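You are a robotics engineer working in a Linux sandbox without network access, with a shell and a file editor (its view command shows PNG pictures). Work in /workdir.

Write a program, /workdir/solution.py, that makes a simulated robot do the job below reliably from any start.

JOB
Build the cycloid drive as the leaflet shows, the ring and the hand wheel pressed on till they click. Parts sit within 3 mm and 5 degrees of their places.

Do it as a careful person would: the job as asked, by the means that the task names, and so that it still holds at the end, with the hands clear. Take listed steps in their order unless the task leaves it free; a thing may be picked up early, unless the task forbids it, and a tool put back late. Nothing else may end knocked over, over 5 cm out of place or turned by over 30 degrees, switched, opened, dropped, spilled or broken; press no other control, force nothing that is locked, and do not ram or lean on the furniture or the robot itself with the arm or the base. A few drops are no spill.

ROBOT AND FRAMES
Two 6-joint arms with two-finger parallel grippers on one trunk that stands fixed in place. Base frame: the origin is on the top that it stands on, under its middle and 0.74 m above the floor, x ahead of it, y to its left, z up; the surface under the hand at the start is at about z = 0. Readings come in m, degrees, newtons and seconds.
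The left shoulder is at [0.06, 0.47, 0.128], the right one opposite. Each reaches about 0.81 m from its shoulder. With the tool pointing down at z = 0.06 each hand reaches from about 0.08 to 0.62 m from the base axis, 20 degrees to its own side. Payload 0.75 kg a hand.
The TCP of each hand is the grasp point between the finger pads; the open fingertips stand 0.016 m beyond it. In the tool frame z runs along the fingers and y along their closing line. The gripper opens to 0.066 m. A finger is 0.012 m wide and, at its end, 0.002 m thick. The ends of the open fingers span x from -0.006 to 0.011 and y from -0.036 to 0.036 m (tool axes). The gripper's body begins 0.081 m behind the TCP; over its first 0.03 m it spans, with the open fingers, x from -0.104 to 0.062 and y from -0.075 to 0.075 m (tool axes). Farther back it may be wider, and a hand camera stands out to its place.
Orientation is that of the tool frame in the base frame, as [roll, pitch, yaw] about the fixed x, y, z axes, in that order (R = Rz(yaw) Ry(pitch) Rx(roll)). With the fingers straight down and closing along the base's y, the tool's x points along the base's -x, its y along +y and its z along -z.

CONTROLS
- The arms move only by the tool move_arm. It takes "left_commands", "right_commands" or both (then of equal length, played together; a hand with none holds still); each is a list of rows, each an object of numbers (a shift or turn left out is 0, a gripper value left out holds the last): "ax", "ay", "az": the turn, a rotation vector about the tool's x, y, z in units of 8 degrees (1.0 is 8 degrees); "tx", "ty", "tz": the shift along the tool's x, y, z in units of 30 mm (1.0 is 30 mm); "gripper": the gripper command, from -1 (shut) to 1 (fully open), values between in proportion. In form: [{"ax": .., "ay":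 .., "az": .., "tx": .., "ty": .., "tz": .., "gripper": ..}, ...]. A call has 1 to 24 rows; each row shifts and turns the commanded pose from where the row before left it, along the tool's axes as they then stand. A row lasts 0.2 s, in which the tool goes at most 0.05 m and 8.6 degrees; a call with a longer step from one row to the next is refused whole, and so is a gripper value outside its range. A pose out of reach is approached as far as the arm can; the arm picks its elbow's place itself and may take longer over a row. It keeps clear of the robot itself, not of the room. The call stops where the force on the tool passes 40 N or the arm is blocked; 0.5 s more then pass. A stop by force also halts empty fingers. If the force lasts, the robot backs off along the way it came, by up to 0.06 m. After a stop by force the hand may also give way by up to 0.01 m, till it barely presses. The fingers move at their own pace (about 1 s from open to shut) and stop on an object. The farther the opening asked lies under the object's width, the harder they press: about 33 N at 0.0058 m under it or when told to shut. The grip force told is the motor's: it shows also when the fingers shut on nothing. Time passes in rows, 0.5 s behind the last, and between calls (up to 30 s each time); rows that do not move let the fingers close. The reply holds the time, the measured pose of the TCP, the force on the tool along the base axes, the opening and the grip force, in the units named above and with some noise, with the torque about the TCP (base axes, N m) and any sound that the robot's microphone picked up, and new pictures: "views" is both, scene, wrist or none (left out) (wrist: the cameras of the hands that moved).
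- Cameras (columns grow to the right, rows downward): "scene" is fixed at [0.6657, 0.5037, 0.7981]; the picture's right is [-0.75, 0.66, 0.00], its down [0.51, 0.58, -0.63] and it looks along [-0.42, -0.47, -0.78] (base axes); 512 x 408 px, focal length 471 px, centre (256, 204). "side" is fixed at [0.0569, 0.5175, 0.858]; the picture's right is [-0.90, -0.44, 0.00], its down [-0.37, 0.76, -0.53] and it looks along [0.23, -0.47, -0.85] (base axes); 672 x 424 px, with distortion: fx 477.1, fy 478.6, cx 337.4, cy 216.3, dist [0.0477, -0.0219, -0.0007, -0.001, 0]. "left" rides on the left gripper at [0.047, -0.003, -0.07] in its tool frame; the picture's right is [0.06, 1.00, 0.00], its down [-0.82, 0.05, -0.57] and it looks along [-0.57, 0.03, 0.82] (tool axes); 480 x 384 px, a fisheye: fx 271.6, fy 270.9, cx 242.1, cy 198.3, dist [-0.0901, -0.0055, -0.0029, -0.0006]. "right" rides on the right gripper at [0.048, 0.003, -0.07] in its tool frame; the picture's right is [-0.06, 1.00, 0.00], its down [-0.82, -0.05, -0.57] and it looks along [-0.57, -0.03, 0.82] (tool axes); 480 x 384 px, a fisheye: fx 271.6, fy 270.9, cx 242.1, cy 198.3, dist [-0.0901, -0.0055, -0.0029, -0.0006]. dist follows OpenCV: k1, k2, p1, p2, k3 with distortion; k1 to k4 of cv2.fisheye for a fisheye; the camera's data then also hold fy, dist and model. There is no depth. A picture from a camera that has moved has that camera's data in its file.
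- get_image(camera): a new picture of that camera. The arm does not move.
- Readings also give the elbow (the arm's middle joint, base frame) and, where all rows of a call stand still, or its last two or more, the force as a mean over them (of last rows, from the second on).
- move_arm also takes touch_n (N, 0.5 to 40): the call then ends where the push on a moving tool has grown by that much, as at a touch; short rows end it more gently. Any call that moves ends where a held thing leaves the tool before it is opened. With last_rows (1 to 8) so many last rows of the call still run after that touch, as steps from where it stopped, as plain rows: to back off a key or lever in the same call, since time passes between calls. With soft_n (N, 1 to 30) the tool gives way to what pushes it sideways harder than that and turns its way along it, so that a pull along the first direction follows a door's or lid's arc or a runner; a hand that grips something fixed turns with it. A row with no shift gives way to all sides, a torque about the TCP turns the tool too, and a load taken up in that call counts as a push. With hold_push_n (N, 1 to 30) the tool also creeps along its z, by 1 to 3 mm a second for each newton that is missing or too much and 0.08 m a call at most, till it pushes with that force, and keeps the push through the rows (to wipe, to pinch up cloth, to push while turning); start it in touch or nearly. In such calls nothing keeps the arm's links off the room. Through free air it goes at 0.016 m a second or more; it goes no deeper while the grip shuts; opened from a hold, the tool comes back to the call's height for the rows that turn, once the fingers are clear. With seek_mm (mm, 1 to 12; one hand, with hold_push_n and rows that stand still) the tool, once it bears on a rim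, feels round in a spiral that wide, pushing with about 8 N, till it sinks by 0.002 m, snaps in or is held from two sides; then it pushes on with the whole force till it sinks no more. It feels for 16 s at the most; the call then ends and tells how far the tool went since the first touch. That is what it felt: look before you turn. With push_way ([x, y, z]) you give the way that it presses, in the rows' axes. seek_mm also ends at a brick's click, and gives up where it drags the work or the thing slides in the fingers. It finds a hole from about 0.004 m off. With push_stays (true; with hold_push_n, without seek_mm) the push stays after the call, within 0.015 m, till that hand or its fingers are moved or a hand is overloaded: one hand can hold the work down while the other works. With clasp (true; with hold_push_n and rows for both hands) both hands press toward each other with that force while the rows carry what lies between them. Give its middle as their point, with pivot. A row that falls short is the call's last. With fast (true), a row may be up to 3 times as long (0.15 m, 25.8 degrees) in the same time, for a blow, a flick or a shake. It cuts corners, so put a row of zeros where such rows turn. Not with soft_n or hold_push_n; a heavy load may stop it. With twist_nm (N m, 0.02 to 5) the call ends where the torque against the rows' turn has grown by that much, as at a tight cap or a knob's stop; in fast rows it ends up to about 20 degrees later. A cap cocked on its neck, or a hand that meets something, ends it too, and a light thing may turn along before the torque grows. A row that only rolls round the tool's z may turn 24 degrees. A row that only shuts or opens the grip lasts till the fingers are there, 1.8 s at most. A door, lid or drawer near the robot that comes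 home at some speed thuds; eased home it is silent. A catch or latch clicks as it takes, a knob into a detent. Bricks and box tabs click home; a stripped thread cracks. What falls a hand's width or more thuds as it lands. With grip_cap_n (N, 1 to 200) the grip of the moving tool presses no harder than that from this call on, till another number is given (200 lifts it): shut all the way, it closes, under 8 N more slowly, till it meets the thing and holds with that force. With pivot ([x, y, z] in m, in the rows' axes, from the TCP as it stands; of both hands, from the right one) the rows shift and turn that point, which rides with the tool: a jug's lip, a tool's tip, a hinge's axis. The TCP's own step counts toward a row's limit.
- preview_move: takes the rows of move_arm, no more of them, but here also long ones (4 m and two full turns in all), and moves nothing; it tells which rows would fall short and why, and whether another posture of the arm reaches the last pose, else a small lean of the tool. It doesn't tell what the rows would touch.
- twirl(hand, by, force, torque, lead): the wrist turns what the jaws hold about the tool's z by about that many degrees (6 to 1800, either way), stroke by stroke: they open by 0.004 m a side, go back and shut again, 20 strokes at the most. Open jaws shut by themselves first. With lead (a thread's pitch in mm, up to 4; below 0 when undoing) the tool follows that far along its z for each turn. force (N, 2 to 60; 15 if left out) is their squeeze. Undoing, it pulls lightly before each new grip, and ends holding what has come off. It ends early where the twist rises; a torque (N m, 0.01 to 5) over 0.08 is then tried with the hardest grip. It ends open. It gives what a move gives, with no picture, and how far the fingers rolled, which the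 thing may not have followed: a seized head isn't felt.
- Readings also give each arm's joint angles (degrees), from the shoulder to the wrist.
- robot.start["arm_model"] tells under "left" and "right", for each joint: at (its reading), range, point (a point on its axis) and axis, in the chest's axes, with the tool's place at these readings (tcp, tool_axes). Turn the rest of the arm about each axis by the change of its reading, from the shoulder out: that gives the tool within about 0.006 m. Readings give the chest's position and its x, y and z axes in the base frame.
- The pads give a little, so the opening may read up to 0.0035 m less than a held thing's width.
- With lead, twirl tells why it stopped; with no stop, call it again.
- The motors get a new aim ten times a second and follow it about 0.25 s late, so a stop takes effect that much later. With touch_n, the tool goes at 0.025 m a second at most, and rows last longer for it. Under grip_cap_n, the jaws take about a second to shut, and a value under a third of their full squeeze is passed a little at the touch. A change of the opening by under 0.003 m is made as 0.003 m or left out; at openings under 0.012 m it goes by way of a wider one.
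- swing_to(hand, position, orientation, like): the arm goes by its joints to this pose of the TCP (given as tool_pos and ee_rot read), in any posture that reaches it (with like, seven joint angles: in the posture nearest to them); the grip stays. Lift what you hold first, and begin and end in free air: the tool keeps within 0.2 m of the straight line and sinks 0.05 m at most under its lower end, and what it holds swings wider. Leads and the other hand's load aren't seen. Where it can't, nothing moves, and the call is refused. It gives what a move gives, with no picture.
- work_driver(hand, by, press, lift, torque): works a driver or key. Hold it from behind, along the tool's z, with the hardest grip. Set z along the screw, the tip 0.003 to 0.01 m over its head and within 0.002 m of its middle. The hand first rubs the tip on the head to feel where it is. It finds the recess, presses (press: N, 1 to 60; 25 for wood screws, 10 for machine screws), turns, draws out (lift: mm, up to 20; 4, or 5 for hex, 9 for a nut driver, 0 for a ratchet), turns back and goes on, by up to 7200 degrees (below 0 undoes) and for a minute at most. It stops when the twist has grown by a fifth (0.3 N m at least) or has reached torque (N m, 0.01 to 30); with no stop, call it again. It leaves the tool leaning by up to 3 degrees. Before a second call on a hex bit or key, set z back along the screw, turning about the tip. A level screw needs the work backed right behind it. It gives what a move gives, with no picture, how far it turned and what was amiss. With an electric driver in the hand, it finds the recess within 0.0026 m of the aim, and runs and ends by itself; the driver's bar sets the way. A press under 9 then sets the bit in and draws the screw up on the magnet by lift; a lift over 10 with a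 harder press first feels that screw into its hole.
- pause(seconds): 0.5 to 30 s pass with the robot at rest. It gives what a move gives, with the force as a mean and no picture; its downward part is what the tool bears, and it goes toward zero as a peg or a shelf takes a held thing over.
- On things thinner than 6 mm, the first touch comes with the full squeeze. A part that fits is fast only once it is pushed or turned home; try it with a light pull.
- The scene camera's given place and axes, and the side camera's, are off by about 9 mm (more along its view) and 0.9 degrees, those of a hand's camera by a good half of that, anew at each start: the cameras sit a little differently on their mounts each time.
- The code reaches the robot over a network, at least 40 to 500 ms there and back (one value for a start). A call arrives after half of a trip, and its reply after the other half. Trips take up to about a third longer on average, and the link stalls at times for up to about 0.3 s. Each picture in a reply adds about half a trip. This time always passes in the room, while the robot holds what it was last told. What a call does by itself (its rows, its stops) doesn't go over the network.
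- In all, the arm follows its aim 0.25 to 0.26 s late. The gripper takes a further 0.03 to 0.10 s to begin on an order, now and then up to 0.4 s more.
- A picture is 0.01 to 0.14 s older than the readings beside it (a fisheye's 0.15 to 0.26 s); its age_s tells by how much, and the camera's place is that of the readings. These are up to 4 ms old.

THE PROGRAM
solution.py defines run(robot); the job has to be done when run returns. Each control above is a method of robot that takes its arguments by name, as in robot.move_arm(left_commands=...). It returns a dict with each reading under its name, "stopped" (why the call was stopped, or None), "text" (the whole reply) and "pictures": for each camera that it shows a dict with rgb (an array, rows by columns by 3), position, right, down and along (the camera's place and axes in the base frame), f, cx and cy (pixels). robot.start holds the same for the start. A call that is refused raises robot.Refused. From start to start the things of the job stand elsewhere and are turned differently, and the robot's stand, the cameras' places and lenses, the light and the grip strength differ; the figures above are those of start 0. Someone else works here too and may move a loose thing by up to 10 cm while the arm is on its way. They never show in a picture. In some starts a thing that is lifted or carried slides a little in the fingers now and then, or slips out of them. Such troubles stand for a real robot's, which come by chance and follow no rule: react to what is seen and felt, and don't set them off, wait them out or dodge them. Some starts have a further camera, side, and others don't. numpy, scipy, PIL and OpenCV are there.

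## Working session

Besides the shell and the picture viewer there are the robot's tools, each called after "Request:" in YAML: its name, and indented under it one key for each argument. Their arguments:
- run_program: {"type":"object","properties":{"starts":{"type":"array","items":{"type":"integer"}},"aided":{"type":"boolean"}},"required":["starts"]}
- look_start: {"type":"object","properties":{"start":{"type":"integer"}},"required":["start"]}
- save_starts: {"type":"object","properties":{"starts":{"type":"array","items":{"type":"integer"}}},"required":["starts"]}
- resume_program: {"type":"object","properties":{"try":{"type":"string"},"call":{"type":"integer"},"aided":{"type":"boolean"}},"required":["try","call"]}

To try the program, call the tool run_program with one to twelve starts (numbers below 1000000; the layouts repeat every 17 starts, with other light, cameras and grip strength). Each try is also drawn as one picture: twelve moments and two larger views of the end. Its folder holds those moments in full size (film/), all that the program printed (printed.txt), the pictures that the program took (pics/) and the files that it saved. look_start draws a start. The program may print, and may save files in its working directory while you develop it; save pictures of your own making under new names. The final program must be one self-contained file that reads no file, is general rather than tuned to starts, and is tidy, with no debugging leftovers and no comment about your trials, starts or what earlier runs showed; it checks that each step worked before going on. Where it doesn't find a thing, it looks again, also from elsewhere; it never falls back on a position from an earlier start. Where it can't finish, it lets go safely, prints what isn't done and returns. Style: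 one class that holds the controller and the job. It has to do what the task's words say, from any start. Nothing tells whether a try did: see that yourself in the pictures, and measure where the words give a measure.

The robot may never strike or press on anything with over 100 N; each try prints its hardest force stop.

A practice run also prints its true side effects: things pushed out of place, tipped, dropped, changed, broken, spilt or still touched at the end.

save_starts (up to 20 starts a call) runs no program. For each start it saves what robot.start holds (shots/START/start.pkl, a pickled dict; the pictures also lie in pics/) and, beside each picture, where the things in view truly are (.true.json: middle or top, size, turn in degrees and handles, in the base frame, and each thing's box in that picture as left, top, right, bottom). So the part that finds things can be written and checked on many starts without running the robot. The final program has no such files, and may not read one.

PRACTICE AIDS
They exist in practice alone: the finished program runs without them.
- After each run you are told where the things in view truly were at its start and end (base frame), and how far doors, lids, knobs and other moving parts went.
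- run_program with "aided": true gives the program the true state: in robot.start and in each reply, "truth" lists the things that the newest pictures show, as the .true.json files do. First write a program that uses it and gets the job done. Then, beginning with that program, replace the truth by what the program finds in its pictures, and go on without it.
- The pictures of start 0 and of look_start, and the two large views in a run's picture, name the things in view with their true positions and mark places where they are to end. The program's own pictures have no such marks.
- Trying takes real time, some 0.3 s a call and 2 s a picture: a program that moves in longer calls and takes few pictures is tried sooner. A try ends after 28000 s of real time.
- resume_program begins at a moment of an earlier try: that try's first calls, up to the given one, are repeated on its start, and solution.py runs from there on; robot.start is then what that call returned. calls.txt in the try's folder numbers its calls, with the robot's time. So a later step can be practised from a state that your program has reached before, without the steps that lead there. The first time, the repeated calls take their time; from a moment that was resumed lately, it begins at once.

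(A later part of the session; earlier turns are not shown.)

```bash
cd /workdir && cat dev/p3_class.py
```

```text
class Trouble(Exception):
    """A step did not work out; the text says how."""


class CycloidBuilder:
    """The controller of both arms and the job."""

    def __init__(self, robot):
        self.robot = robot
        self.arms = []
        for i, hand in enumerate(HANDS):
            start = read_pose(robot.start, hand)
            self.arms.append(Record(
                name=hand, terms=slice(i * ARM_TERMS, (i + 1) * ARM_TERMS), command=start, held=None, parked=False,
                mount=inv(start) @ view_of(robot.start['pictures'][hand]).T, calibrated=False, anchored=False,
                lead=np.zeros((6, 2)), lead_doubt=np.array([np.diag([b / 4, b / 4]) ** 2 for b in DEAD_BAND])))
        self.heard = ''
        self.note(robot.start)
        # The unknowns of the calibration: both arms' terms, then x, y and yaw of each mark.
        self.first_guess = np.zeros(2 * ARM_TERMS)
        self.first_doubt = np.tile(ARM_DOUBT, 2)
        self.terms = self.first_guess.copy()
        self.doubt = np.diag(self.first_doubt ** 2)
        self.sightings = []
        self.leaflet = None
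        self.base = None
        self.loose = []         # parts on the table
        self.rests = []         # the stands from which parts were taken
        self.built = []         # parts on the base, with their poses in its frame

    # ------------------------------------------------------------ calibration

    def tool(self, arm, q=None):
        """The true pose of the tool at these joint readings."""
        q = arm.q if q is None else q
        return chain(arm.name, q + misreading(arm.name, q) @ self.terms[arm.terms][:12])[0]

    def mount(self, arm):
        return arm.mount @ twist(self.terms[arm.terms][12:])

    def aim(self, arm, T):
        """The joint readings at which the tool truly has this pose."""
        q = joints_for(arm.name, T)
        return q - misreading(arm.name, q - self.terms[arm.terms][:6]) @ self.terms[arm.terms][:12]

    def new_mark(self, T, height, level_doubt, yaw_doubt):
        """Adds a thing that stands still near T to the unknowns."""
        mark = Record(terms=slice(len(self.terms), len(self.terms) + 3), height=height)
        place, doubt = [T[0, 3], T[1, 3], yaw_of(T)], np.array([level_doubt, level_doubt, yaw_doubt])
        self.terms, self.first_guess = np.r_[self.terms, place], np.r_[self.first_guess, place]
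        self.first_doubt = np.r_[self.first_doubt, doubt]
        self.doubt = np.pad(self.doubt, (0, 3))
        self.doubt[mark.terms, mark.terms] = np.diag(doubt ** 2)
        return mark

    def expect(self, arm, q, mark):
        """Pose of a mark (None: the tool) in the camera's frame, and how it depends on the unknowns."""
        errors = misreading(arm.name, q)
        q = q + errors @ self.terms[arm.terms][:12]
        tool = chain(arm.name, q)[0]
        camera = tool @ self.mount(arm)
        T = tool if mark is None else flat(*self.terms[mark.terms], mark.height)
        J = np.zeros((6, len(self.terms)))
        own, axes = J[:, arm.terms], camera[:3, :3]
        own[:3, 12:15], own[3:, 15:] = -axes, -axes
        own[:3, 15:] = -np.cross(axes.T, T[:3, 3] - camera[:3, 3]).T
        if mark is not None:
            own[:, :12] = -joint_effects(arm.name, q, T[:3, 3]) @ errors
            J[[0, 1, 5], mark.terms] = np.eye(3)
        return inv(camera) @ T, np.kron(np.eye(2), T[:3, :3].T) @ J

    def learn(self, view, mark, fit, rounds=1, unturned=False):
        """Adds a fit to the sightings; if unturned, without what it says about the thing's yaw."""
        doubt = spread(0.1, 0.1, 0.08, 0.08) if mark is None else UNMODELLED + unturned * spread(0.5, 2, 1, 1000)
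        self.sightings.append((view.arm, view.q, mark, sighting(fit, doubt)))
        if unturned:
            self.sightings[-1][3].T = fit.T @ flat(yaw=self.terms[mark.terms][2] - yaw_of(view.T @ fit.T))
            self.sightings[-1][3].rest *= 0
        self.solve(rounds)
        self.place_view(view)

    def solve(self, rounds):
        """Solves for all unknowns from all sightings, giving little weight to those that disagree."""
        for _ in range(rounds):
            rows, misses = [], []
            for arm, q, mark, seen in self.sightings:
                T, J = self.expect(arm, q, mark)
                miss = seen.root @ untwist(inv(seen.T) @ T) + seen.rest
                weight = 1 / np.sqrt(1 + miss @ miss / 20) if seen.settled else 1
                rows.append(weight * seen.root @ J)
                misses.append(weight * miss)
                seen.settled = True
            J, stiffness = np.vstack(rows), 1 / self.first_doubt ** 2
            self.doubt = np.linalg.inv(J.T @ J + np.diag(stiffness))
            self.terms -= self.doubt @ (J.T @ np.concatenate(misses) + stiffness * (self.terms - self.first_guess))

    def place_view(self, view):
        view.mount = self.mount(view.arm)
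        view.T = self.tool(view.arm, view.q) @ view.mount
        return view

    def calibrate_mount(self, arm):
        """Finds where the camera sits on the hand from the outline of the open fingers."""
        view = self.look(arm)
        edges, guess = finger_edges(view.gap), inv(view.mount)
        shifts = lattice(*[np.arange(-13.5, 14, 1.5) * MM] * 3)
        guess = guess @ pose(shifts[edge_scores(view, edges, guess, shifts, 2.5).argmax()])
        fit = fit_pose(view, lambda T: edges, guess, spread(5, 5, 0.6, 0.6), (10, 6, 4, 3, 2, 2))
        if fit.share > 0.6:
            self.learn(view, None, fit, rounds=3)
        return fit.share > 0.6

    def calibrate(self, arm):
        """Looks at the base from many sides, which shows how the arm's joints are misread."""
        tours = zip(np.linspace(-150, 150, 9), (0, 18, -18) * 3, (0.19, 0.16, 0.22) * 3)
        good = 0
        for roll, side, distance in sorted(tours, key=lambda tour: tour[0] * -np.sign(arm.q[5] + 1e-9)):
            T = self.viewpoint(arm, self.base.T[:3, 3], distance, roll * DEG, side * DEG)
            if T is not None:
                self.travel(arm, T, FULL_GAP)
                good += self.see_base(self.look(arm))
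        if good < 4:
            raise Trouble(f'the {arm.name} camera hardly sees the base')
        arm.calibrated = True

    # ------------------------------------------------------------ moving

    def note(self, reply):
        for arm in self.arms:
            arm.q = joints_for(arm.name, read_pose(reply, arm.name))
            arm.gap, arm.joints = reply[arm.name + '_finger_gap'], reply[arm.name + '_joint angles']
        self.heard += ''.join(line for line in reply.get('text', '').split('\n') if line.startswith('heard'))

    def send(self, arm, rows, **options):
        reply = self.robot.move_arm(**{arm.name + '_commands': rows}, **options)
        self.note(reply)
        if reply['stopped']:
            self.lose_track(arm)
        return reply

    def lose_track(self, arm):
        """After the robot has moved its own aim, counts it from where the arm stands."""
        arm.command, arm.anchored = chain(arm.name, arm.q)[0], False

    def anchor(self, arm):
        """Gives the robot its aim outright, in free air: rows only shift it, and their errors add up."""
        T = chain(arm.name, arm.q + friction(arm.name, arm.q)[:, 0])[0]
        turn = Rotation.from_matrix(T[:3, :3]).as_euler('xyz', degrees=True)
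        try:
            reply = self.robot.swing_to(hand=arm.name, position=T[:3, 3].tolist(), orientation=turn.tolist(),
                                        like=list(arm.joints))
        except self.robot.Refused:
            return
        self.note(reply)
        arm.command, arm.anchored = T, not reply['stopped']

    def drive(self, arm, goals, speed=0.04, gap=None, free=True):
        """Moves through joint goals. The command leads each joint by its friction, then eases off so
        that nothing creeps. What the joints miss in free air corrects the lead."""
        path, ways = [arm.q], []
        for goal in goals:
            poses = [chain(arm.name, q)[0] for q in np.linspace(path[-1], goal, 5)]
            steps = np.array([untwist(inv(A) @ B) for A, B in zip(poses, poses[1:])]).reshape(4, 2, 3)
            count = int((4 * np.linalg.norm(steps, axis=2) / [speed, 7.5 * DEG]).max()) + 1
            shares = np.arange(1, count + 1) / count
            shares = np.r_[shares[:-1], 1 - 0.3 / count, 1] if count > 2 else shares
            change = goal - path[-1]
            path += list(path[-1] + shares[:, None] * change)
            ways += [np.sign(change) * (abs(change) > 0.04 * DEG)] * len(shares)
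        bias, band = np.array([friction(arm.name, q) + arm.lead for q in path[1:]]).transpose(2, 0, 1)
        commands = path[1:] + bias + ways * band
        commands[:-1] += (np.diff(path, axis=0)[:-1] / 0.2 * LAG).clip(-DEG, DEG)
        commands = list(commands)
        commands += [commands[-1], commands[-1], path[-1] + bias[-1]]
        rows = []
        for q in commands:
            start, end = arm.command, chain(arm.name, q)[0]
            step = untwist(inv(start) @ end)
            count = int(max(np.linalg.norm(step[:3]) / 0.048, np.linalg.norm(step[3:]) / (8.4 * DEG))) + 1
            poses = [start @ twist(step * i / count) for i in range(count + 1)]
            rows += [row_between(A, B) for A, B in zip(poses, poses[1:])]
            arm.command = end
        if gap is not None:
            rows[0]['gripper'] = min(2 * gap / FULL_GAP - 1, 1.)
        for i in range(0, len(rows), 24):
            reply = self.send(arm, rows[i:i + 24])
            if reply['stopped']:
                raise Trouble(f'the {arm.name} arm was stopped: {reply["stopped"]}')
        if free and arm.anchored:
            self.adapt_lead(arm, ways[-1], path[-1] - arm.q, np.linalg.norm(path[-1] - path[0]))

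    def adapt_lead(self, arm, ways, misses, travelled):
        for lead, doubt, way, miss, usual in zip(arm.lead, arm.lead_doubt, ways, misses, DEAD_BAND):
            doubt += np.eye(2) * (usual * (0.02 + 0.15 * min(travelled, 1))) ** 2
            if way:
                gain = doubt @ [1, way] / ([1, way] @ doubt @ [1, way] + (DEG * (0.14 + min(travelled, 0.3))) ** 2)
                lead[:] = (lead + gain * miss).clip(-0.6 * usual, 0.6 * usual)
                doubt -= np.outer(gain, [1, way] @ doubt)

    def nearest(self, arm, T, point, height=0.):
        """Joints that bring a point of the tool to its place at pose T, and what it misses now. The heavy
        joints can't make small steps well: where it will do they stay, and the wrist makes up for them."""
        goal = self.aim(arm, T)
        effects = joint_effects(arm.name, joints_for(arm.name, T), carry(T, point))
        miss = effects @ (goal - arm.q)
        for staying in ([0, 1, 2], [0, 2], [0]):
            change = np.zeros(6)
            change[staying] = (arm.q - goal)[staying]
            change[3:] = -np.linalg.solve(effects[[0, 1, 5], 3:], (effects @ change)[[0, 1, 5]])
            left = effects @ change
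            if abs(left[2]) < max(0.8 * height, 0.5 * MM) and np.linalg.norm(left[3:]) < 0.6 * DEG:
                return goal + change, miss
        return goal, miss

    def settle(self, arm, T, point=TIP, level=0.5 * MM, height=1.2 * MM, tries=5):
        """Brings a point of the tool to its place at pose T, as closely as asked."""
        for _ in range(tries):
            goal, miss = self.nearest(arm, T, point, height)
            if np.hypot(*miss[:2]) < level and abs(miss[2]) < height and np.linalg.norm(miss[3:]) < DEG:
                return True
            self.drive(arm, [goal], speed=0.015)
        return False

    def grip(self, arm, gap, force=200):
        self.send(arm, [{'gripper': min(2 * gap / FULL_GAP - 1, 1.)}], grip_cap_n=force)

    def clearance(self, arm, T, gap, spared=()):
        """The least room round the hand and its load at this pose, less a margin for the bulky part."""
        fine = finger_points(gap)
        if arm.held:
            rim = np.c_[round_of(10, arm.held.kind.radius * MM), np.zeros(10)]
            fine = np.vstack([fine, carry(arm.held.in_hand, rim)])
        waist, lean = joints_for(arm.name, T)[:2]
        elbow = SHOULDER[arm.name] + about_z(waist) @ about_y(lean)[:, 2] * UPPER_ARM[2]
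        points = np.vstack([elbow, carry(T, HAND_BULK), carry(T, fine)])
        margin = np.r_[np.full(1 + len(HAND_BULK), 0.012), np.zeros(len(fine))]
        room = np.minimum(np.where(margin > 0, points[:, 2], 1.), ASIDE - abs(points[:, 1]))
        room = np.minimum(room, (np.linalg.norm(points[:, None] - POST[:, :3], axis=2) - POST[:, 3]).min(1))
        if self.leaflet is not None:
            distances = behind_leaflet(carry(inv(self.leaflet), points))
            room = np.min([room, distances.max(1) - 0.004, -distances[:, 1]], 0)
        posts = [(*SHOULDER[hand][:2], 0.068, 0.18) for hand in HANDS]
        posts += [(*thing.T[:2, 3], thing.kind.radius * MM, thing.T[2, 3] + thing.kind.height * MM)
                  for thing in self.loose if not any(thing is other for other in spared)]
        if self.base is not None:
            outside = (abs(carry(inv(self.base.T), points)[:, :2]) - 0.062).max(1)
            tops = [PIN_TOP * MM] + [part.seat[2, 3] + part.kind.height * MM for part in self.built]
            off_base = np.minimum(np.maximum(outside, points[:, 2] - PLATE * MM), np.maximum(
                np.linalg.norm(points[:, :2] - self.base.T[:2, 3], axis=1) - 0.055, points[:, 2] - max(tops)))
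            working = any(self.base is other for other in spared)
            room = np.minimum(room, np.where(working & (margin == 0), 1., off_base))
        posts = np.array(posts)
        beside = np.linalg.norm(points[:, None, :2] - posts[:, :2], axis=2) - posts[:, 2]
        return (np.minimum(room, np.maximum(beside, points[:, 2:] - posts[:, 3]).min(1)) - margin).min()

    def strain(self, arm, T, gap, spared=(), least=0.001):
        """What a pose costs: infinite if it is out of reach or hits something, else the less the roomier."""
        stretch = np.linalg.norm(wrist_of(arm.name, T))
        if stretch > REACH:
            return np.inf
        q = self.aim(arm, T)
        slack = np.minimum(q - JOINT_LOW, JOINT_HIGH - q).min()
        room = self.clearance(arm, T, gap, spared) - least if slack > 0 else 0
        if room <= 0:
            return np.inf
        return (3 * ramp(stretch, REACH - 0.035, REACH) ** 2 + 2 * ramp(-slack, -12 * DEG, 0)
                + 6 * ramp(-room, -0.015, 0) ** 2 + ramp(-room, -0.04, 0))

    def aloft(self, arm, q, height, radius):
        """The joints with the tool at least that high and drawn in to that distance from the shoulder."""
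        T = self.tool(arm, q)
        T[2, 3] = max(T[2, 3], height)
        wrist = wrist_of(arm.name, T)
        radius = min(radius, np.sqrt(max((REACH - 0.005) ** 2 - wrist[2] ** 2, 0.04)))
        T[:2, 3] -= wrist[:2] * max(0, 1 - radius / np.hypot(*wrist[:2]))
        return self.aim(arm, T)

    def travel(self, arm, T, gap=None):
        """Takes the hand through free air to a pose, with the other arm out of the way."""
        for other in self.arms:
            if other is not arm:
                self.park(other)
        arm.parked = False
        self.fly(arm, self.aim(arm, T), gap)

    def fly(self, arm, goal, gap=None):
        def room(q):
            return self.clearance(arm, self.tool(arm, q), max(arm.gap, gap or 0))

        enough = min(room(arm.q), room(goal), 0.02 if arm.calibrated else 0.04) - 0.003
        routes = [[goal]] + [[self.aloft(arm, q, height, radius) for q in (arm.q, goal)] + [goal]
                             for radius, height in product((1, 0.4, 0.3), (0.12, 0.2, 0.3))]
        rooms = []
        for route in routes:
            rooms.append(min(room(q) for a, b in zip([arm.q] + route, route) for q in np.linspace(a, b, 14)))
            if rooms[-1] >= enough:
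                break
        self.drive(arm, routes[int(np.argmax(rooms))], gap=gap)
        self.anchor(arm)

    def station(self, arm, bearing, radius, height, lean):
        """A pose high over the table, at a bearing from straight ahead toward the other arm."""
        yaw = bearing * (1 if arm.name == 'right' else -1)
        return flat(*SHOULDER[arm.name][:2], yaw) @ pose((radius, 0, height), (0, -lean, 0)) @ DOWN

    def park(self, arm):
        if not arm.parked:
            self.fly(arm, self.aim(arm, self.station(arm, 0, 0.24, 0.22, 0)))
            arm.parked = True

    def viewpoint(self, arm, target, distance, roll, side=0.):
        """A safe pose with about this roll of the hand, from which the camera has the target in plain sight."""
        to_target = target - SHOULDER[arm.name]
        sight = self.mount(arm)[:3, 3] + distance * np.array([-0.26, 0, 0.966])
        best, least = None, np.inf
        for lean, turn in product(np.arange(-10, 41, 10) * DEG, (0, -20 * DEG, 20 * DEG)):
            T = (pose(target, (0, 0, np.arctan2(to_target[1], to_target[0]))) @ pose(turn=(side, -lean, 0))
                 @ DOWN @ flat(yaw=roll + turn) @ pose(-sight))
            cost = self.strain(arm, T, FULL_GAP, least=0.01 if arm.calibrated else 0.025) + 2 * abs(lean) + 2 * abs(turn)
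            if cost < least:
                best, least = T, cost
        return best

    # ------------------------------------------------------------ seeing

    def look(self, arm):
        reply = self.send(arm, [{'tx': 0.}], views='wrist')
        view = view_of(reply['pictures'][arm.name])
        view.hand, view.arm, view.q, view.gap = arm.name, arm, arm.q, arm.gap
        return self.place_view(view)

    def outline(self, view, thing):
        """The outline of a thing in a view, less what the parts on the base and in the hand hide."""
        others = []
        if thing is self.base:
            others = [(part.kind.shape, part.seat, True) for part in self.built]
        elif any(thing is part for part in self.built):
            base = inv(view.T) @ self.base.T
            others = [(part.kind.shape, base @ part.seat, False) for part in self.built if part is not thing]
            others.append((BASE.shape, base, False))
        if view.arm.held and view.arm.held is not thing:
            others.append((view.arm.held.kind.shape, inv(view.mount) @ view.arm.held.in_hand, False))
        return outline_in(view, thing.kind.shape, others)

    def measure(self, view, thing):
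        """Refines the pose of a thing that stands where its mark has it. Tells whether it was there."""
        guess, J = self.expect(view.arm, view.q, thing.mark)
        doubt = J @ self.doubt @ J.T + UNMODELLED
        unsure = np.sqrt(np.trace(doubt[:3, :3]) + doubt[5, 5] * (thing.kind.radius * MM) ** 2)
        span = np.clip(2 * unsure * view.f[0] / np.linalg.norm(guess[:3, 3]), 4, 16)
        fit = fit_pose(view, self.outline(view, thing), guess, doubt, np.geomspace(span, 2, 5))
        return self.accept(view, thing, fit, thing.mark)

    def accept(self, view, thing, fit, mark):
        if fit is None or fit.share < 0.6:
            return False
        self.learn(view, mark, fit, rounds=1 if view.arm.calibrated else 4)
        thing.mark, thing.T = mark, turned_like(view.T @ fit.T, thing.T, thing.kind.period)
        return True

    def recognise(self, view, thing, x, y):
        """The best fit of a thing near a place, however it is turned."""
        kind, outline = thing.kind, self.outline(view, thing)
        period = TURN / 4 if kind is BASE else kind.period
        count = int(period * kind.radius / 4.5) + 1
        guess = inv(view.T) @ flat(x, y, yaw_of(thing.T), thing.foot)
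        found = search(view, outline, guess, 12 * MM, (np.arange(count) - count // 2) * period / count)
        found = found[:8 if kind.name == 'cam' else 1]
        if kind is BASE:
            found = [T @ flat(yaw=i * period) for T in found for i in range(4)]
        doubt = spread(4, 1.5, 0.4, 20 if period else 0.1) if view.arm.calibrated else spread(8, 12, 4, 8)
        span = max(4, (3 if view.arm.calibrated else 7) * MM * view.f[0] / np.linalg.norm(guess[:3, 3]))
        fits = [fit_pose(view, outline, T, doubt, np.geomspace(span, 2, 6)) for T in found]
        return max(filter(None, fits), key=lambda fit: fit.share, default=None)

    def candidates(self, view, kind, area, known=()):
        """The loose parts of a kind that a view shows within an area, or where known ones were, best first."""
        places = [row for row in spots(view, kind, area, self.leaflet)[:8] if row[0] > 0.5]
        found = []
        for score, x, y, foot in [(*row, kind.lies * MM) for row in places] + [(1, *t.T[:2, 3], t.foot) for t in known]:
            if (abs(carry(inv(self.base.T), [x, y, 0])[:2]) < 0.062).all():
                continue
            thing = Record(kind=kind, T=flat(x, y), foot=foot, mark=None)
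            fit = self.recognise(view, thing, x, y)
            if fit and fit.share > 0.55:
                thing.T = view.T @ fit.T
                thing.foot = kind.lies * MM * (thing.T[2, 3] > kind.lies * MM / 2)
                found.append(Record(thing=thing, view=view, fit=fit, score=score * fit.share))
        found.sort(key=lambda seen: -seen.fit.share)
        return [seen for i, seen in enumerate(found) if all(apart(seen.thing.T, other.thing.T) > 0.014 for other in found[:i])]

    def restock(self, view, kind, near):
        """Updates the loose parts of a kind round a place from a view. Gives those that it shows."""
        shown = []
        close = [thing for thing in self.loose if thing.kind is kind and apart(thing.T, near) < 0.014]
        for seen in self.candidates(view, kind, near[:2, 3] + [[-0.13], [0.13]], close):
            known = [thing for thing in self.loose if thing.kind is kind and apart(thing.T, seen.thing.T) < 0.014]
            thing = known[0] if known else seen.thing
            if seen.fit.share > (0.6 if known else 0.7):
                thing.foot = seen.thing.foot
                self.accept(view, thing, seen.fit, self.new_mark(seen.thing.T, thing.foot, 0.05, 0.3))
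                self.loose += [] if known else [thing]
                shown.append(thing)
        return shown

    def see_base(self, view, anew=False):
        """Updates the base's pose from a view. Anew: it may have shifted since it was last seen."""
        base = self.base
        if anew:
            base.mark = self.new_mark(base.T, 0., 3 * MM, 2 * DEG)
        if self.measure(view, base):
            return True
        for _, x, y in spots(view, BASE, base.T[:2, 3] + [[-0.13], [0.13]], self.leaflet)[:2]:
            fit = self.recognise(view, base, x, y)
            if fit and fit.share > 0.65:
                return self.accept(view, base, fit, self.new_mark(view.T @ fit.T, 0., 0.05, 0.3))
        return False

    def survey(self, arm):
        """Pictures of the arm's half of the table from high up."""
        views = []
        for bearing, radius, lean in STATIONS:
            self.travel(arm, self.station(arm, bearing * DEG, radius, 0.25, lean * DEG), FULL_GAP)
            views.append(self.look(arm))
        return views

    def find_base(self, views):
        base = Record(kind=BASE, T=flat(), foot=0., mark=None)
        found = [(*row, view) for view in views for row in spots(view, BASE, TABLE, self.leaflet)[:1]]
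        self.base = base
        fits = [(self.recognise(view, base, x, y), view) for _, x, y, view in sorted(found, key=lambda row: -row[0])[:4]]
        fits = sorted((entry for entry in fits if entry[0]), key=lambda entry: -entry[0].good.sum() * entry[0].share)
        for fit, view in fits:
            if self.accept(view, base, fit, self.new_mark(view.T @ fit.T, 0., 0.1, 0.3)):
                return
        self.base = None
        raise Trouble('the base is not in sight')

    def take_stock(self, views):
        """Lists the loose parts that the views show. Those seen by both arms tie the arms' frames together."""
        self.loose = []
        for kind in list(KINDS.values())[1:]:
            groups = []
            for seen in (seen for view in views for seen in self.candidates(self.place_view(view), kind, TABLE)):
                group = next((group for group in groups if apart(group[0].thing.T, seen.thing.T) < 0.02), None)
                groups.append([seen]) if group is None else group.append(seen)
            groups.sort(key=lambda group: -sum(seen.score ** 3 for seen in group))
            for group in groups[:len(self.seats(kind))]:
                group.sort(key=lambda seen: seen.score)
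                thing = group[-1].thing
                mark = self.new_mark(thing.T, thing.foot, 0.05, 0.3)
                for seen in group:
                    if seen.score > 0.7:
                        self.learn(seen.view, mark, seen.fit, rounds=0, unturned=True)
                thing.mark = mark
                self.loose.append(thing)
        self.solve(2)
        for thing in self.loose + [self.base]:
            thing.T = flat(*self.terms[thing.mark.terms], thing.foot)

    def get_ready(self):
        for arm in self.arms:
            self.anchor(arm)
            self.calibrate_mount(arm)
        views = [view for arm in self.arms for view in self.survey(arm)]
        self.leaflet = find_leaflet(views)
        self.find_base(views)
        for arm in self.arms[::-1]:
            self.calibrate(arm)
        self.leaflet = find_leaflet([self.place_view(view) for view in views])
        self.take_stock(views)
```

```bash
cd /workdir && cat dev/p4_job.py
```

```text
    # ------------------------------------------------------------ planning

    def seats(self, kind):
        """The free places for this kind of part, in the base's frame."""
        x, z = np.array(kind.seat) * MM
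        places = [flat(px * MM, py * MM, 0, z) for px, py in PINS] if kind is ROLLER else [flat(x, 0, 0, z)]
        return [seat for seat in places
                if all(part.kind is not kind or apart(part.seat, seat) > 0.01 for part in self.built)]

    def effort(self, arm, kind, T, spared):
        """What it costs to take or leave a part with the tool at T, coming from above."""
        gap = (kind.width + kind.play) * MM
        cost = self.strain(arm, T, gap, spared)
        return cost if cost == np.inf else cost + self.strain(arm, raised(T, 0.048), gap, spared)

    def transfer(self, things, targets, spared=(), leans=LEANS):
        """The cheapest way for one arm to take one of the things, all of a kind, to one of the poses."""
        kind, best = things[0].kind, Record(cost=np.inf)
        yaws = np.array(kind.holds)[:, 3]
        turns = yaws[:, None] - yaws
        misfit = np.where(abs(wrap(turns, kind.period)) < 1e-3, 0, np.inf) if kind.period else 0 * turns
        for lean, arm in product(leans[leans < getattr(kind, 'steepest', 90) * DEG], self.arms):
            extra = (lean / (10 * DEG)) ** 2 + 0.5 * arm.parked
            if extra >= best.cost:
                continue
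            grasps = [grasp(hold, lean) for hold in kind.holds]
            takes = np.array([[self.effort(arm, kind, thing.T @ G, [thing]) for G in grasps] for thing in things])
            if takes.min() == np.inf:
                continue
            puts = np.array([[self.effort(arm, kind, T @ G, [*things, *spared]) for G in grasps] for T in targets])
            total = extra + takes.min(0)[:, None] + puts.min(0) + misfit
            take, put = np.unravel_index(total.argmin(), total.shape)
            if total[take, put] < best.cost:
                best = Record(cost=total[take, put], arm=arm, thing=things[takes[:, take].argmin()], grasp=grasps[take],
                              target=targets[puts[:, put].argmin()])
        return best

    def free_spots(self, kind, spared=()):
        """Bare places on the table between the arms, the roomiest and best reached first."""
        xy = lattice(np.arange(0.1, 0.45, 0.02), np.arange(-0.24, 0.241, 0.02))
        points = np.c_[xy, np.zeros(len(xy))]
        rooms = [np.linalg.norm(xy - thing.T[:2, 3], axis=1) - thing.kind.radius * MM
                 for thing in self.loose + self.rests if not any(thing is other for other in spared)]
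        rooms += [np.linalg.norm((abs(carry(inv(self.base.T), points)[:, :2]) - 0.062).clip(0), axis=1),
                  behind_leaflet(carry(inv(self.leaflet), points)).max(1) - 0.05, np.hypot(*xy.T) - 0.1]
        room = np.min(rooms, 0) - kind.radius * MM
        far = np.max([np.linalg.norm(xy - SHOULDER[hand][:2], axis=1) for hand in HANDS], 0)
        return [xy[i] for i in np.argsort(far.clip(0.53) - room.clip(0, 0.03)) if room[i] > 0.008]

    def ferry(self, things, targets):
        """A first leg to a place on the table from where the part can be taken on to one of the poses."""
        kind, best = things[0].kind, Record(cost=np.inf)
        for count, spot in enumerate(self.free_spots(kind, things)[:30]):
            for yaw in np.arange(3) / 3 * kind.period if kind.period else [0]:
                stop = Record(kind=kind, T=flat(*spot, yaw))
                second = self.transfer([stop], targets, [self.base, *things])
                if second.cost < best.cost:
                    first = self.transfer(things, [stop.T], leans=np.r_[LEANS, STEEP_LEANS])
                    first.cost += second.cost
                    best = min(best, first, key=lambda plan: plan.cost)
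            if best.cost < 3 + count:
                break
        return best

    def best_target(self, arm, targets, spared=()):
        """Of the poses, and those that look the same, the one to which the held part is best brought."""
        kind = arm.held.kind
        turns = np.arange(0, TURN - 1e-6, kind.period or TURN / 36)
        options = [T @ flat(yaw=turn) for T in targets for turn in turns]
        tools = [T @ inv(arm.held.in_hand) for T in options]
        costs = [self.effort(arm, kind, T, spared) + 0.2 * abs(joints_for(arm.name, T)[5] - arm.q[5]) for T in tools]
        return options[np.argmin(costs)] if min(costs) < np.inf else None

    # ------------------------------------------------------------ taking a part

    def pick(self, plan):
        """Takes a part as planned. Tells whether it did; if the part has moved, a new plan is needed."""
        arm, thing, kind = plan.arm, plan.thing, plan.thing.kind
        planned = thing.T
        above = kind.height * MM - carry(plan.grasp, TIP)[2]
        self.travel(arm, raised(planned @ plan.grasp, max(above + 0.03, 0.045)), FULL_GAP)
        if not any(thing is other for other in self.restock(self.look(arm), kind, planned)):
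            self.loose = [other for other in self.loose if other is not thing]
            self.look_round(arm, kind, planned)
            return False
        if (abs(wrap(yaw_of(thing.T) - yaw_of(planned))) > 25 * DEG
                or self.effort(arm, kind, thing.T @ plan.grasp, [thing]) == np.inf):
            return False
        self.grip(arm, (kind.width + kind.play) * MM)
        if not self.thread(arm, lambda: raised(thing.T @ plan.grasp, above), TIP, kind.aim * MM,
                           lambda: self.measure(self.look(arm), thing)):
            self.rise(arm, 0.04)
            return False
        self.settle(arm, thing.T @ plan.grasp, level=1.2 * MM, height=0.9 * MM, tries=4)
        self.measure(self.look(arm), thing)
        self.grip(arm, 0)
        thing.in_hand = inv(self.tool(arm)) @ thing.T
        thing.in_hand[1, 3] -= carry(thing.in_hand @ plan.grasp, TIP)[1]
        arm.held = thing
        self.loose = [other for other in self.loose if other is not thing]
        if thing.foot:
            self.rests.append(Record(kind=kind, T=thing.T))
        self.check_grip(arm)
        self.check_hold(self.look(arm))
        self.rise(arm, 0.045)
        return True

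    def look_round(self, arm, kind, place):
        """Looks from higher up for a part that is not where it was."""
        known = len(self.loose)
        for roll in (0, 90 * DEG, -90 * DEG):
            T = self.viewpoint(arm, place[:3, 3], 0.26, roll)
            if T is not None and len(self.loose) == known:
                self.travel(arm, T, FULL_GAP)
                self.restock(self.look(arm), kind, place)

    def rise(self, arm, height):
        T = self.tool(arm)
        self.drive(arm, [self.aim(arm, raised(T, share * height)) for share in (0.3, 1)], speed=0.012, free=False)

    def check_grip(self, arm):
        if abs(arm.gap - (arm.held.kind.width - 1) * MM) > 3.5 * MM:
            raise Trouble(f'the {arm.held.kind.name} is not held as it should be')

    def check_hold(self, view):
        """Measures how the part sits between the fingers, where it may have slid. Tells whether it is seen."""
        thing, to_camera = view.arm.held, inv(view.mount)
        outline = outline_in(view, getattr(thing.kind, 'held', thing.kind.shape))
        doubt = spread(0.8, 0.8, 1.5, 2 if thing.kind.period else 0.1)
        fits = [fit_pose(view, outline, to_camera @ thing.in_hand, doubt, (7, 5, 3, 2, 2))]
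        if not fits[0] or fits[0].share < 0.75:
            slid = []
            for swing in np.arange(-24, 25, 4) * DEG:
                T = to_camera @ pose(TIP, (0, swing, 0)) @ pose(-TIP) @ thing.in_hand
                shifts = lattice(np.arange(-6, 7) * MM, [0], np.arange(-4, 9) * MM) @ (view.mount @ T)[:3, :3]
                edges = outline(T)
                if len(edges) >= 14:
                    scores = edge_scores(view, edges, T, shifts, 1.5)
                    slid.append((scores.max(), T @ pose(shifts[scores.argmax()])))
            for _, T in sorted(slid, key=lambda entry: -entry[0])[:3]:
                fits.append(fit_pose(view, outline, T, doubt, (5, 3, 2, 2)))
        fit = max(filter(None, fits), key=lambda fit: fit.share + 0.12 * (fit is fits[0]), default=None)
        return self.accept_hold(view, fit)

    def accept_hold(self, view, fit):
        if fit is None or fit.share < 0.55:
            return False
        view.arm.held.in_hand = view.mount @ fit.T
        return True

    # ------------------------------------------------------------ putting a part down

    def holding(self, arm, T):
        """The tool's pose that has the held part at T."""
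        return T @ inv(arm.held.in_hand)

    def lower(self, arm, T, point, push, speed=0.003):
        """Lowers a point of the tool in steps to its place at pose T, or till it bears on something.
        Tells how high over that place it stays."""
        def height():
            return (carry(self.tool(arm), point) - carry(T, point))[2]

        aim = height()
        while True:
            aim = max(aim - 0.009, -push)
            self.drive(arm, [self.nearest(arm, raised(T, aim), point)[0]], speed, free=False)
            if aim == -push or height() > aim + 0.009:
                return height()

    def thread(self, arm, mouth, point, leeway, watch):
        """Brings a point of the tool down past a tight place, at which mouth() gives the tool's pose.
        Before each try, watch() measures things anew. Tells whether it went in."""
        for count, (x, y) in enumerate(PECKS):
            self.settle(arm, pose((x, y, 0.004)) @ mouth(), point, 2.5 * leeway, 2 * MM)
            if not watch():
                return False
            self.settle(arm, pose((x, y, 0.003)) @ mouth(), point, leeway, 1.5 * MM)
            if any(self.lower(arm, pose((x, y, 0)) @ mouth(), point, push, 0.0011) < -0.002 for push in (0.005, 0.008)):
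                return True
            self.rise(arm, 0.005)
            if count % 4 == 3:
                self.anchor(arm)
        return False

    def let_go(self, arm):
        thing = arm.held
        thing.T = self.tool(arm) @ thing.in_hand
        self.drive(arm, [arm.q], free=False)
        self.grip(arm, (thing.kind.width + thing.kind.play) * MM)
        arm.held = None
        self.rise(arm, 0.05)
        self.grip(arm, FULL_GAP)
        return thing

    def set_down(self, arm, wish=None):
        """Stands the held part on a bare place of the table, if it can at the pose wished for."""
        kind = arm.held.kind
        yaw = yaw_of(self.tool(arm) @ arm.held.in_hand)
        places = ([] if wish is None else [wish]) + [flat(*spot, yaw) for spot in self.free_spots(kind)]
        T = next((T for T in (self.best_target(arm, [place]) for place in places) if T is not None), None)
        if T is None:
            raise Trouble(f'there is no place to put the {kind.name} down')
        self.travel(arm, self.holding(arm, raised(T, 0.04)))
        self.check_grip(arm)
        self.check_hold(self.look(arm))
        self.settle(arm, self.holding(arm, raised(T, 0.008)), level=2 * MM, height=2 * MM)
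        self.lower(arm, self.holding(arm, T), arm.held.in_hand[:3, 3], 0.004)
        thing = self.let_go(arm)
        thing.foot, thing.T = 0., flat(*thing.T[:2, 3], yaw_of(thing.T))
        self.loose.append(thing)

    # ------------------------------------------------------------ putting a part in

    def watch(self, arm, anew=False):
        """Measures the held part and the base in one picture."""
        view = self.look(arm)
        self.check_grip(arm)
        seen = self.check_hold(view)
        if not self.see_base(view, anew):
            raise Trouble('the base is not where it was')
        return seen

    def insert(self, arm):
        """Takes the held part to a free seat and leaves it there."""
        kind = arm.held.kind
        top = max([PIN_TOP * MM] + [part.seat[2, 3] + part.kind.height * MM for part in self.built])
        for _ in range(4):
            base = self.base.T
            target = self.best_target(arm, [base @ seat for seat in self.seats(kind)], [self.base])
            if target is None:
                raise Trouble(f'the {kind.name} can\'t reach its seat as it is held')
            seat, tool = inv(base) @ target, self.holding(arm, target)
            self.travel(arm, raised(tool, top + 0.012 - seat[2, 3]))
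            self.watch(arm, anew=True)
            change = inv(tool) @ self.holding(arm, self.base.T @ seat)
            if np.linalg.norm(change[:3, 3]) < 0.008 and np.linalg.norm(untwist(change)[3:]) < 6 * DEG:
                break
        gentle = self.gentle and kind in (FLANGE, WHEEL)
        for height, shift, leeway in kind.gates[:1] if gentle else kind.gates:
            gate = pose((shift * MM, 0, height * MM - seat[2, 3])) @ seat
            if not self.thread(arm, lambda: self.holding(arm, self.base.T @ gate), arm.held.in_hand[:3, 3], leeway * MM,
                               lambda: self.watch(arm) or True):
                raise Trouble(f'the {kind.name} does not go on')
        if not gentle:
            self.lower(arm, self.holding(arm, self.base.T @ seat), arm.held.in_hand[:3, 3], 0.003)
        clicked = kind is WHEEL and not gentle and self.press(arm)
        part = self.let_go(arm)
        part.seat, part.clicked = seat, clicked
        self.built.append(part)
        return part

    def inspect(self, view, part, doubt=None):
        """The pose in the base's frame of a part on it, or None if the view doesn't show it at its seat."""
        base = inv(view.T) @ self.base.T
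        doubt = spread(0.8, 1, 0.7, 6 if part.kind.period else 0.1) if doubt is None else doubt
        fit = fit_pose(view, self.outline(view, part), base @ part.seat, doubt, (6, 4, 3, 2, 2))
        return inv(base) @ fit.T if fit and fit.share > 0.45 else None

    def press(self, arm):
        """Pushes straight down, harder and harder, till something clicks. Tells whether it did."""
        self.heard = ''
        for force in (6, 11, 16, 21, 26, 31):
            levers = joint_effects(arm.name, arm.q, carry(chain(arm.name, arm.q)[0], TIP))[2]
            self.drive(arm, [arm.q - force * levers / STIFFNESS], speed=0.004, free=False)
            self.send(arm, [{'tx': 0.}])
            clicked = 'snap' in self.heard or 'click' in self.heard
            if clicked:
                break
        self.drive(arm, [arm.q], free=False)
        return clicked

    def reach_over_base(self, kind, holds, gap):
        """Brings the open fingers of the better placed arm to one of the holds, given in the base's frame."""
        def cost(option):
            arm, lean, hold = option
            return (lean / (5 * DEG)) ** 2 + arm.parked + self.effort(arm, kind, self.base.T @ grasp(hold, lean), [self.base])

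        best = min(product(self.arms, LEANS, holds), key=cost)
        if cost(best) == np.inf:
            raise Trouble(f'the {kind.name} on the base is out of reach')
        arm, G = best[0], grasp(best[2], best[1])
        self.travel(arm, raised(self.base.T @ G, 0.04), gap)
        if not self.see_base(self.look(arm), anew=True):
            raise Trouble('the base is not where it was')
        self.settle(arm, raised(self.base.T @ G, 0.014), level=MM, height=2.5 * MM)
        self.settle(arm, self.base.T @ G, level=0.8 * MM, height=0.9 * MM)
        return arm

    def press_ring(self, ring):
        """The ring has to be pressed evenly, so the fingers spread in its bore and bear on both sides of it."""
        arm = self.reach_over_base(RING, holds((0, 0, 29.5), 6, 30 * DEG), 0.057)
        self.grip(arm, FULL_GAP)
        ring.clicked = self.press(arm)
        self.grip(arm, 0.056)
        self.rise(arm, 0.05)
        self.grip(arm, FULL_GAP)
        self.review(arm, ring)

    def press_wheel(self, wheel):
        arm = self.reach_over_base(WHEEL, holds((0, 0, 64), 12), 0.014)
        self.lower(arm, raised(self.tool(arm), -0.005), TIP, 0.002)
        wheel.clicked = self.press(arm)
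        self.rise(arm, 0.05)
        self.grip(arm, FULL_GAP)
        self.review(arm, wheel)

    def cam_turn(self, cam):
        """By how much the cam is turned from its place, as seen from four sides."""
        turns = []
        for yaw in np.arange(4) * TURN / 4:
            options = [(arm, self.base.T @ grasp((10 * np.cos(yaw), 10 * np.sin(yaw), 56, yaw), lean), lean)
                       for arm in self.arms for lean in LEANS[LEANS < CAM.steepest * DEG]]
            costs = [self.strain(arm, T, FULL_GAP, [self.base]) + 9 * arm.parked + 5 * abs(lean) for arm, T, lean in options]
            if min(costs) < 9:
                arm, T, _ = options[np.argmin(costs)]
                self.travel(arm, T, FULL_GAP)
                view = self.look(arm)
                self.see_base(view, anew=not turns)
                guess = inv(view.T) @ self.base.T @ cam.seat
                fit = fit_pose(view, outline_in(view, CAM.seated), guess, spread(1.5, 0.2, 0.05, 20), (7, 5, 3, 2, 2))
                if fit and fit.share > 0.55:
                    turns.append(yaw_of(inv(guess) @ fit.T))
                    self.note_turn(view, cam, fit, turns[-1])
        return np.mean(turns) if turns else 0.

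    def true_cam(self):
        """The bearing and the disc turn the light cam as they go on, so it is turned back by its shaft."""
        cam = next(part for part in self.built if part.kind is CAM)
        for _ in range(3):
            turn = self.cam_turn(cam)
            if abs(turn) < 1.5 * DEG:
                return
            arm = self.reach_over_base(CAM, holds((0, 0, 40), 12), 0.024)
            self.grip(arm, 0)
            axis = self.tool(arm) @ pose(TIP)
            axis = flat(*axis[:2, 3])
            self.drive(arm, [self.nearest(arm, axis @ flat(yaw=-turn) @ inv(axis) @ self.tool(arm), TIP, 2 * MM)[0]], free=False)
            self.grip(arm, 0.024)
            self.rise(arm, 0.025)

    def review(self, arm, part):
        view = self.look(arm)
        self.see_base(view, anew=True)
        self.inspect(view, part)

    # ------------------------------------------------------------ the job

    def add_part(self, kind):
        """Does the next thing that brings a part of this kind nearer to its seat."""
        things = [thing for thing in self.loose if thing.kind is kind]
        if not things:
            self.take_stock([view for arm in self.arms for view in self.survey(arm)])
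            return
        targets = [self.base.T @ seat for seat in self.seats(kind)]
        plan = direct = self.transfer(things, targets, [self.base])
        if direct.cost > 8:
            plan = min(direct, self.ferry(things, targets), key=lambda way: way.cost + 4 * (way is not direct))
        if plan.cost == np.inf:
            raise Trouble(f'the {kind.name} is out of reach')
        if not self.pick(plan):
            return
        if plan is not direct:
            self.set_down(plan.arm, plan.target)
            return
        part = self.insert(plan.arm)
        self.review(plan.arm, part)
        if kind is RING:
            self.press_ring(part)
        if kind is DISC:
            self.true_cam()
        if kind is WHEEL and not part.clicked:
            self.press_wheel(part)

    def recover(self):
        """Frees the hands after a step went wrong."""
        for arm in self.arms:
            if arm.parked:
                continue
            if arm.held and abs(arm.gap - (arm.held.kind.width - 1) * MM) > 3.5 * MM:
                arm.held = None
            self.rise(arm, 0.05)
            self.anchor(arm)
            if arm.held:
                self.set_down(arm)
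            self.grip(arm, FULL_GAP)

    def build(self):
        self.get_ready()
        for kind in list(KINDS.values())[1:]:
            patience = 8 + 3 * len(self.seats(kind))
            while self.seats(kind):
                patience -= 1
                if patience < 0:
                    raise Trouble(f'the {kind.name} could not be put in')
                try:
                    self.add_part(kind)
                except Trouble as trouble:
                    print(f'Trying again, as {trouble}.')
                    patience -= 2
                    self.recover()
        for arm in self.arms:
            self.park(arm)
```

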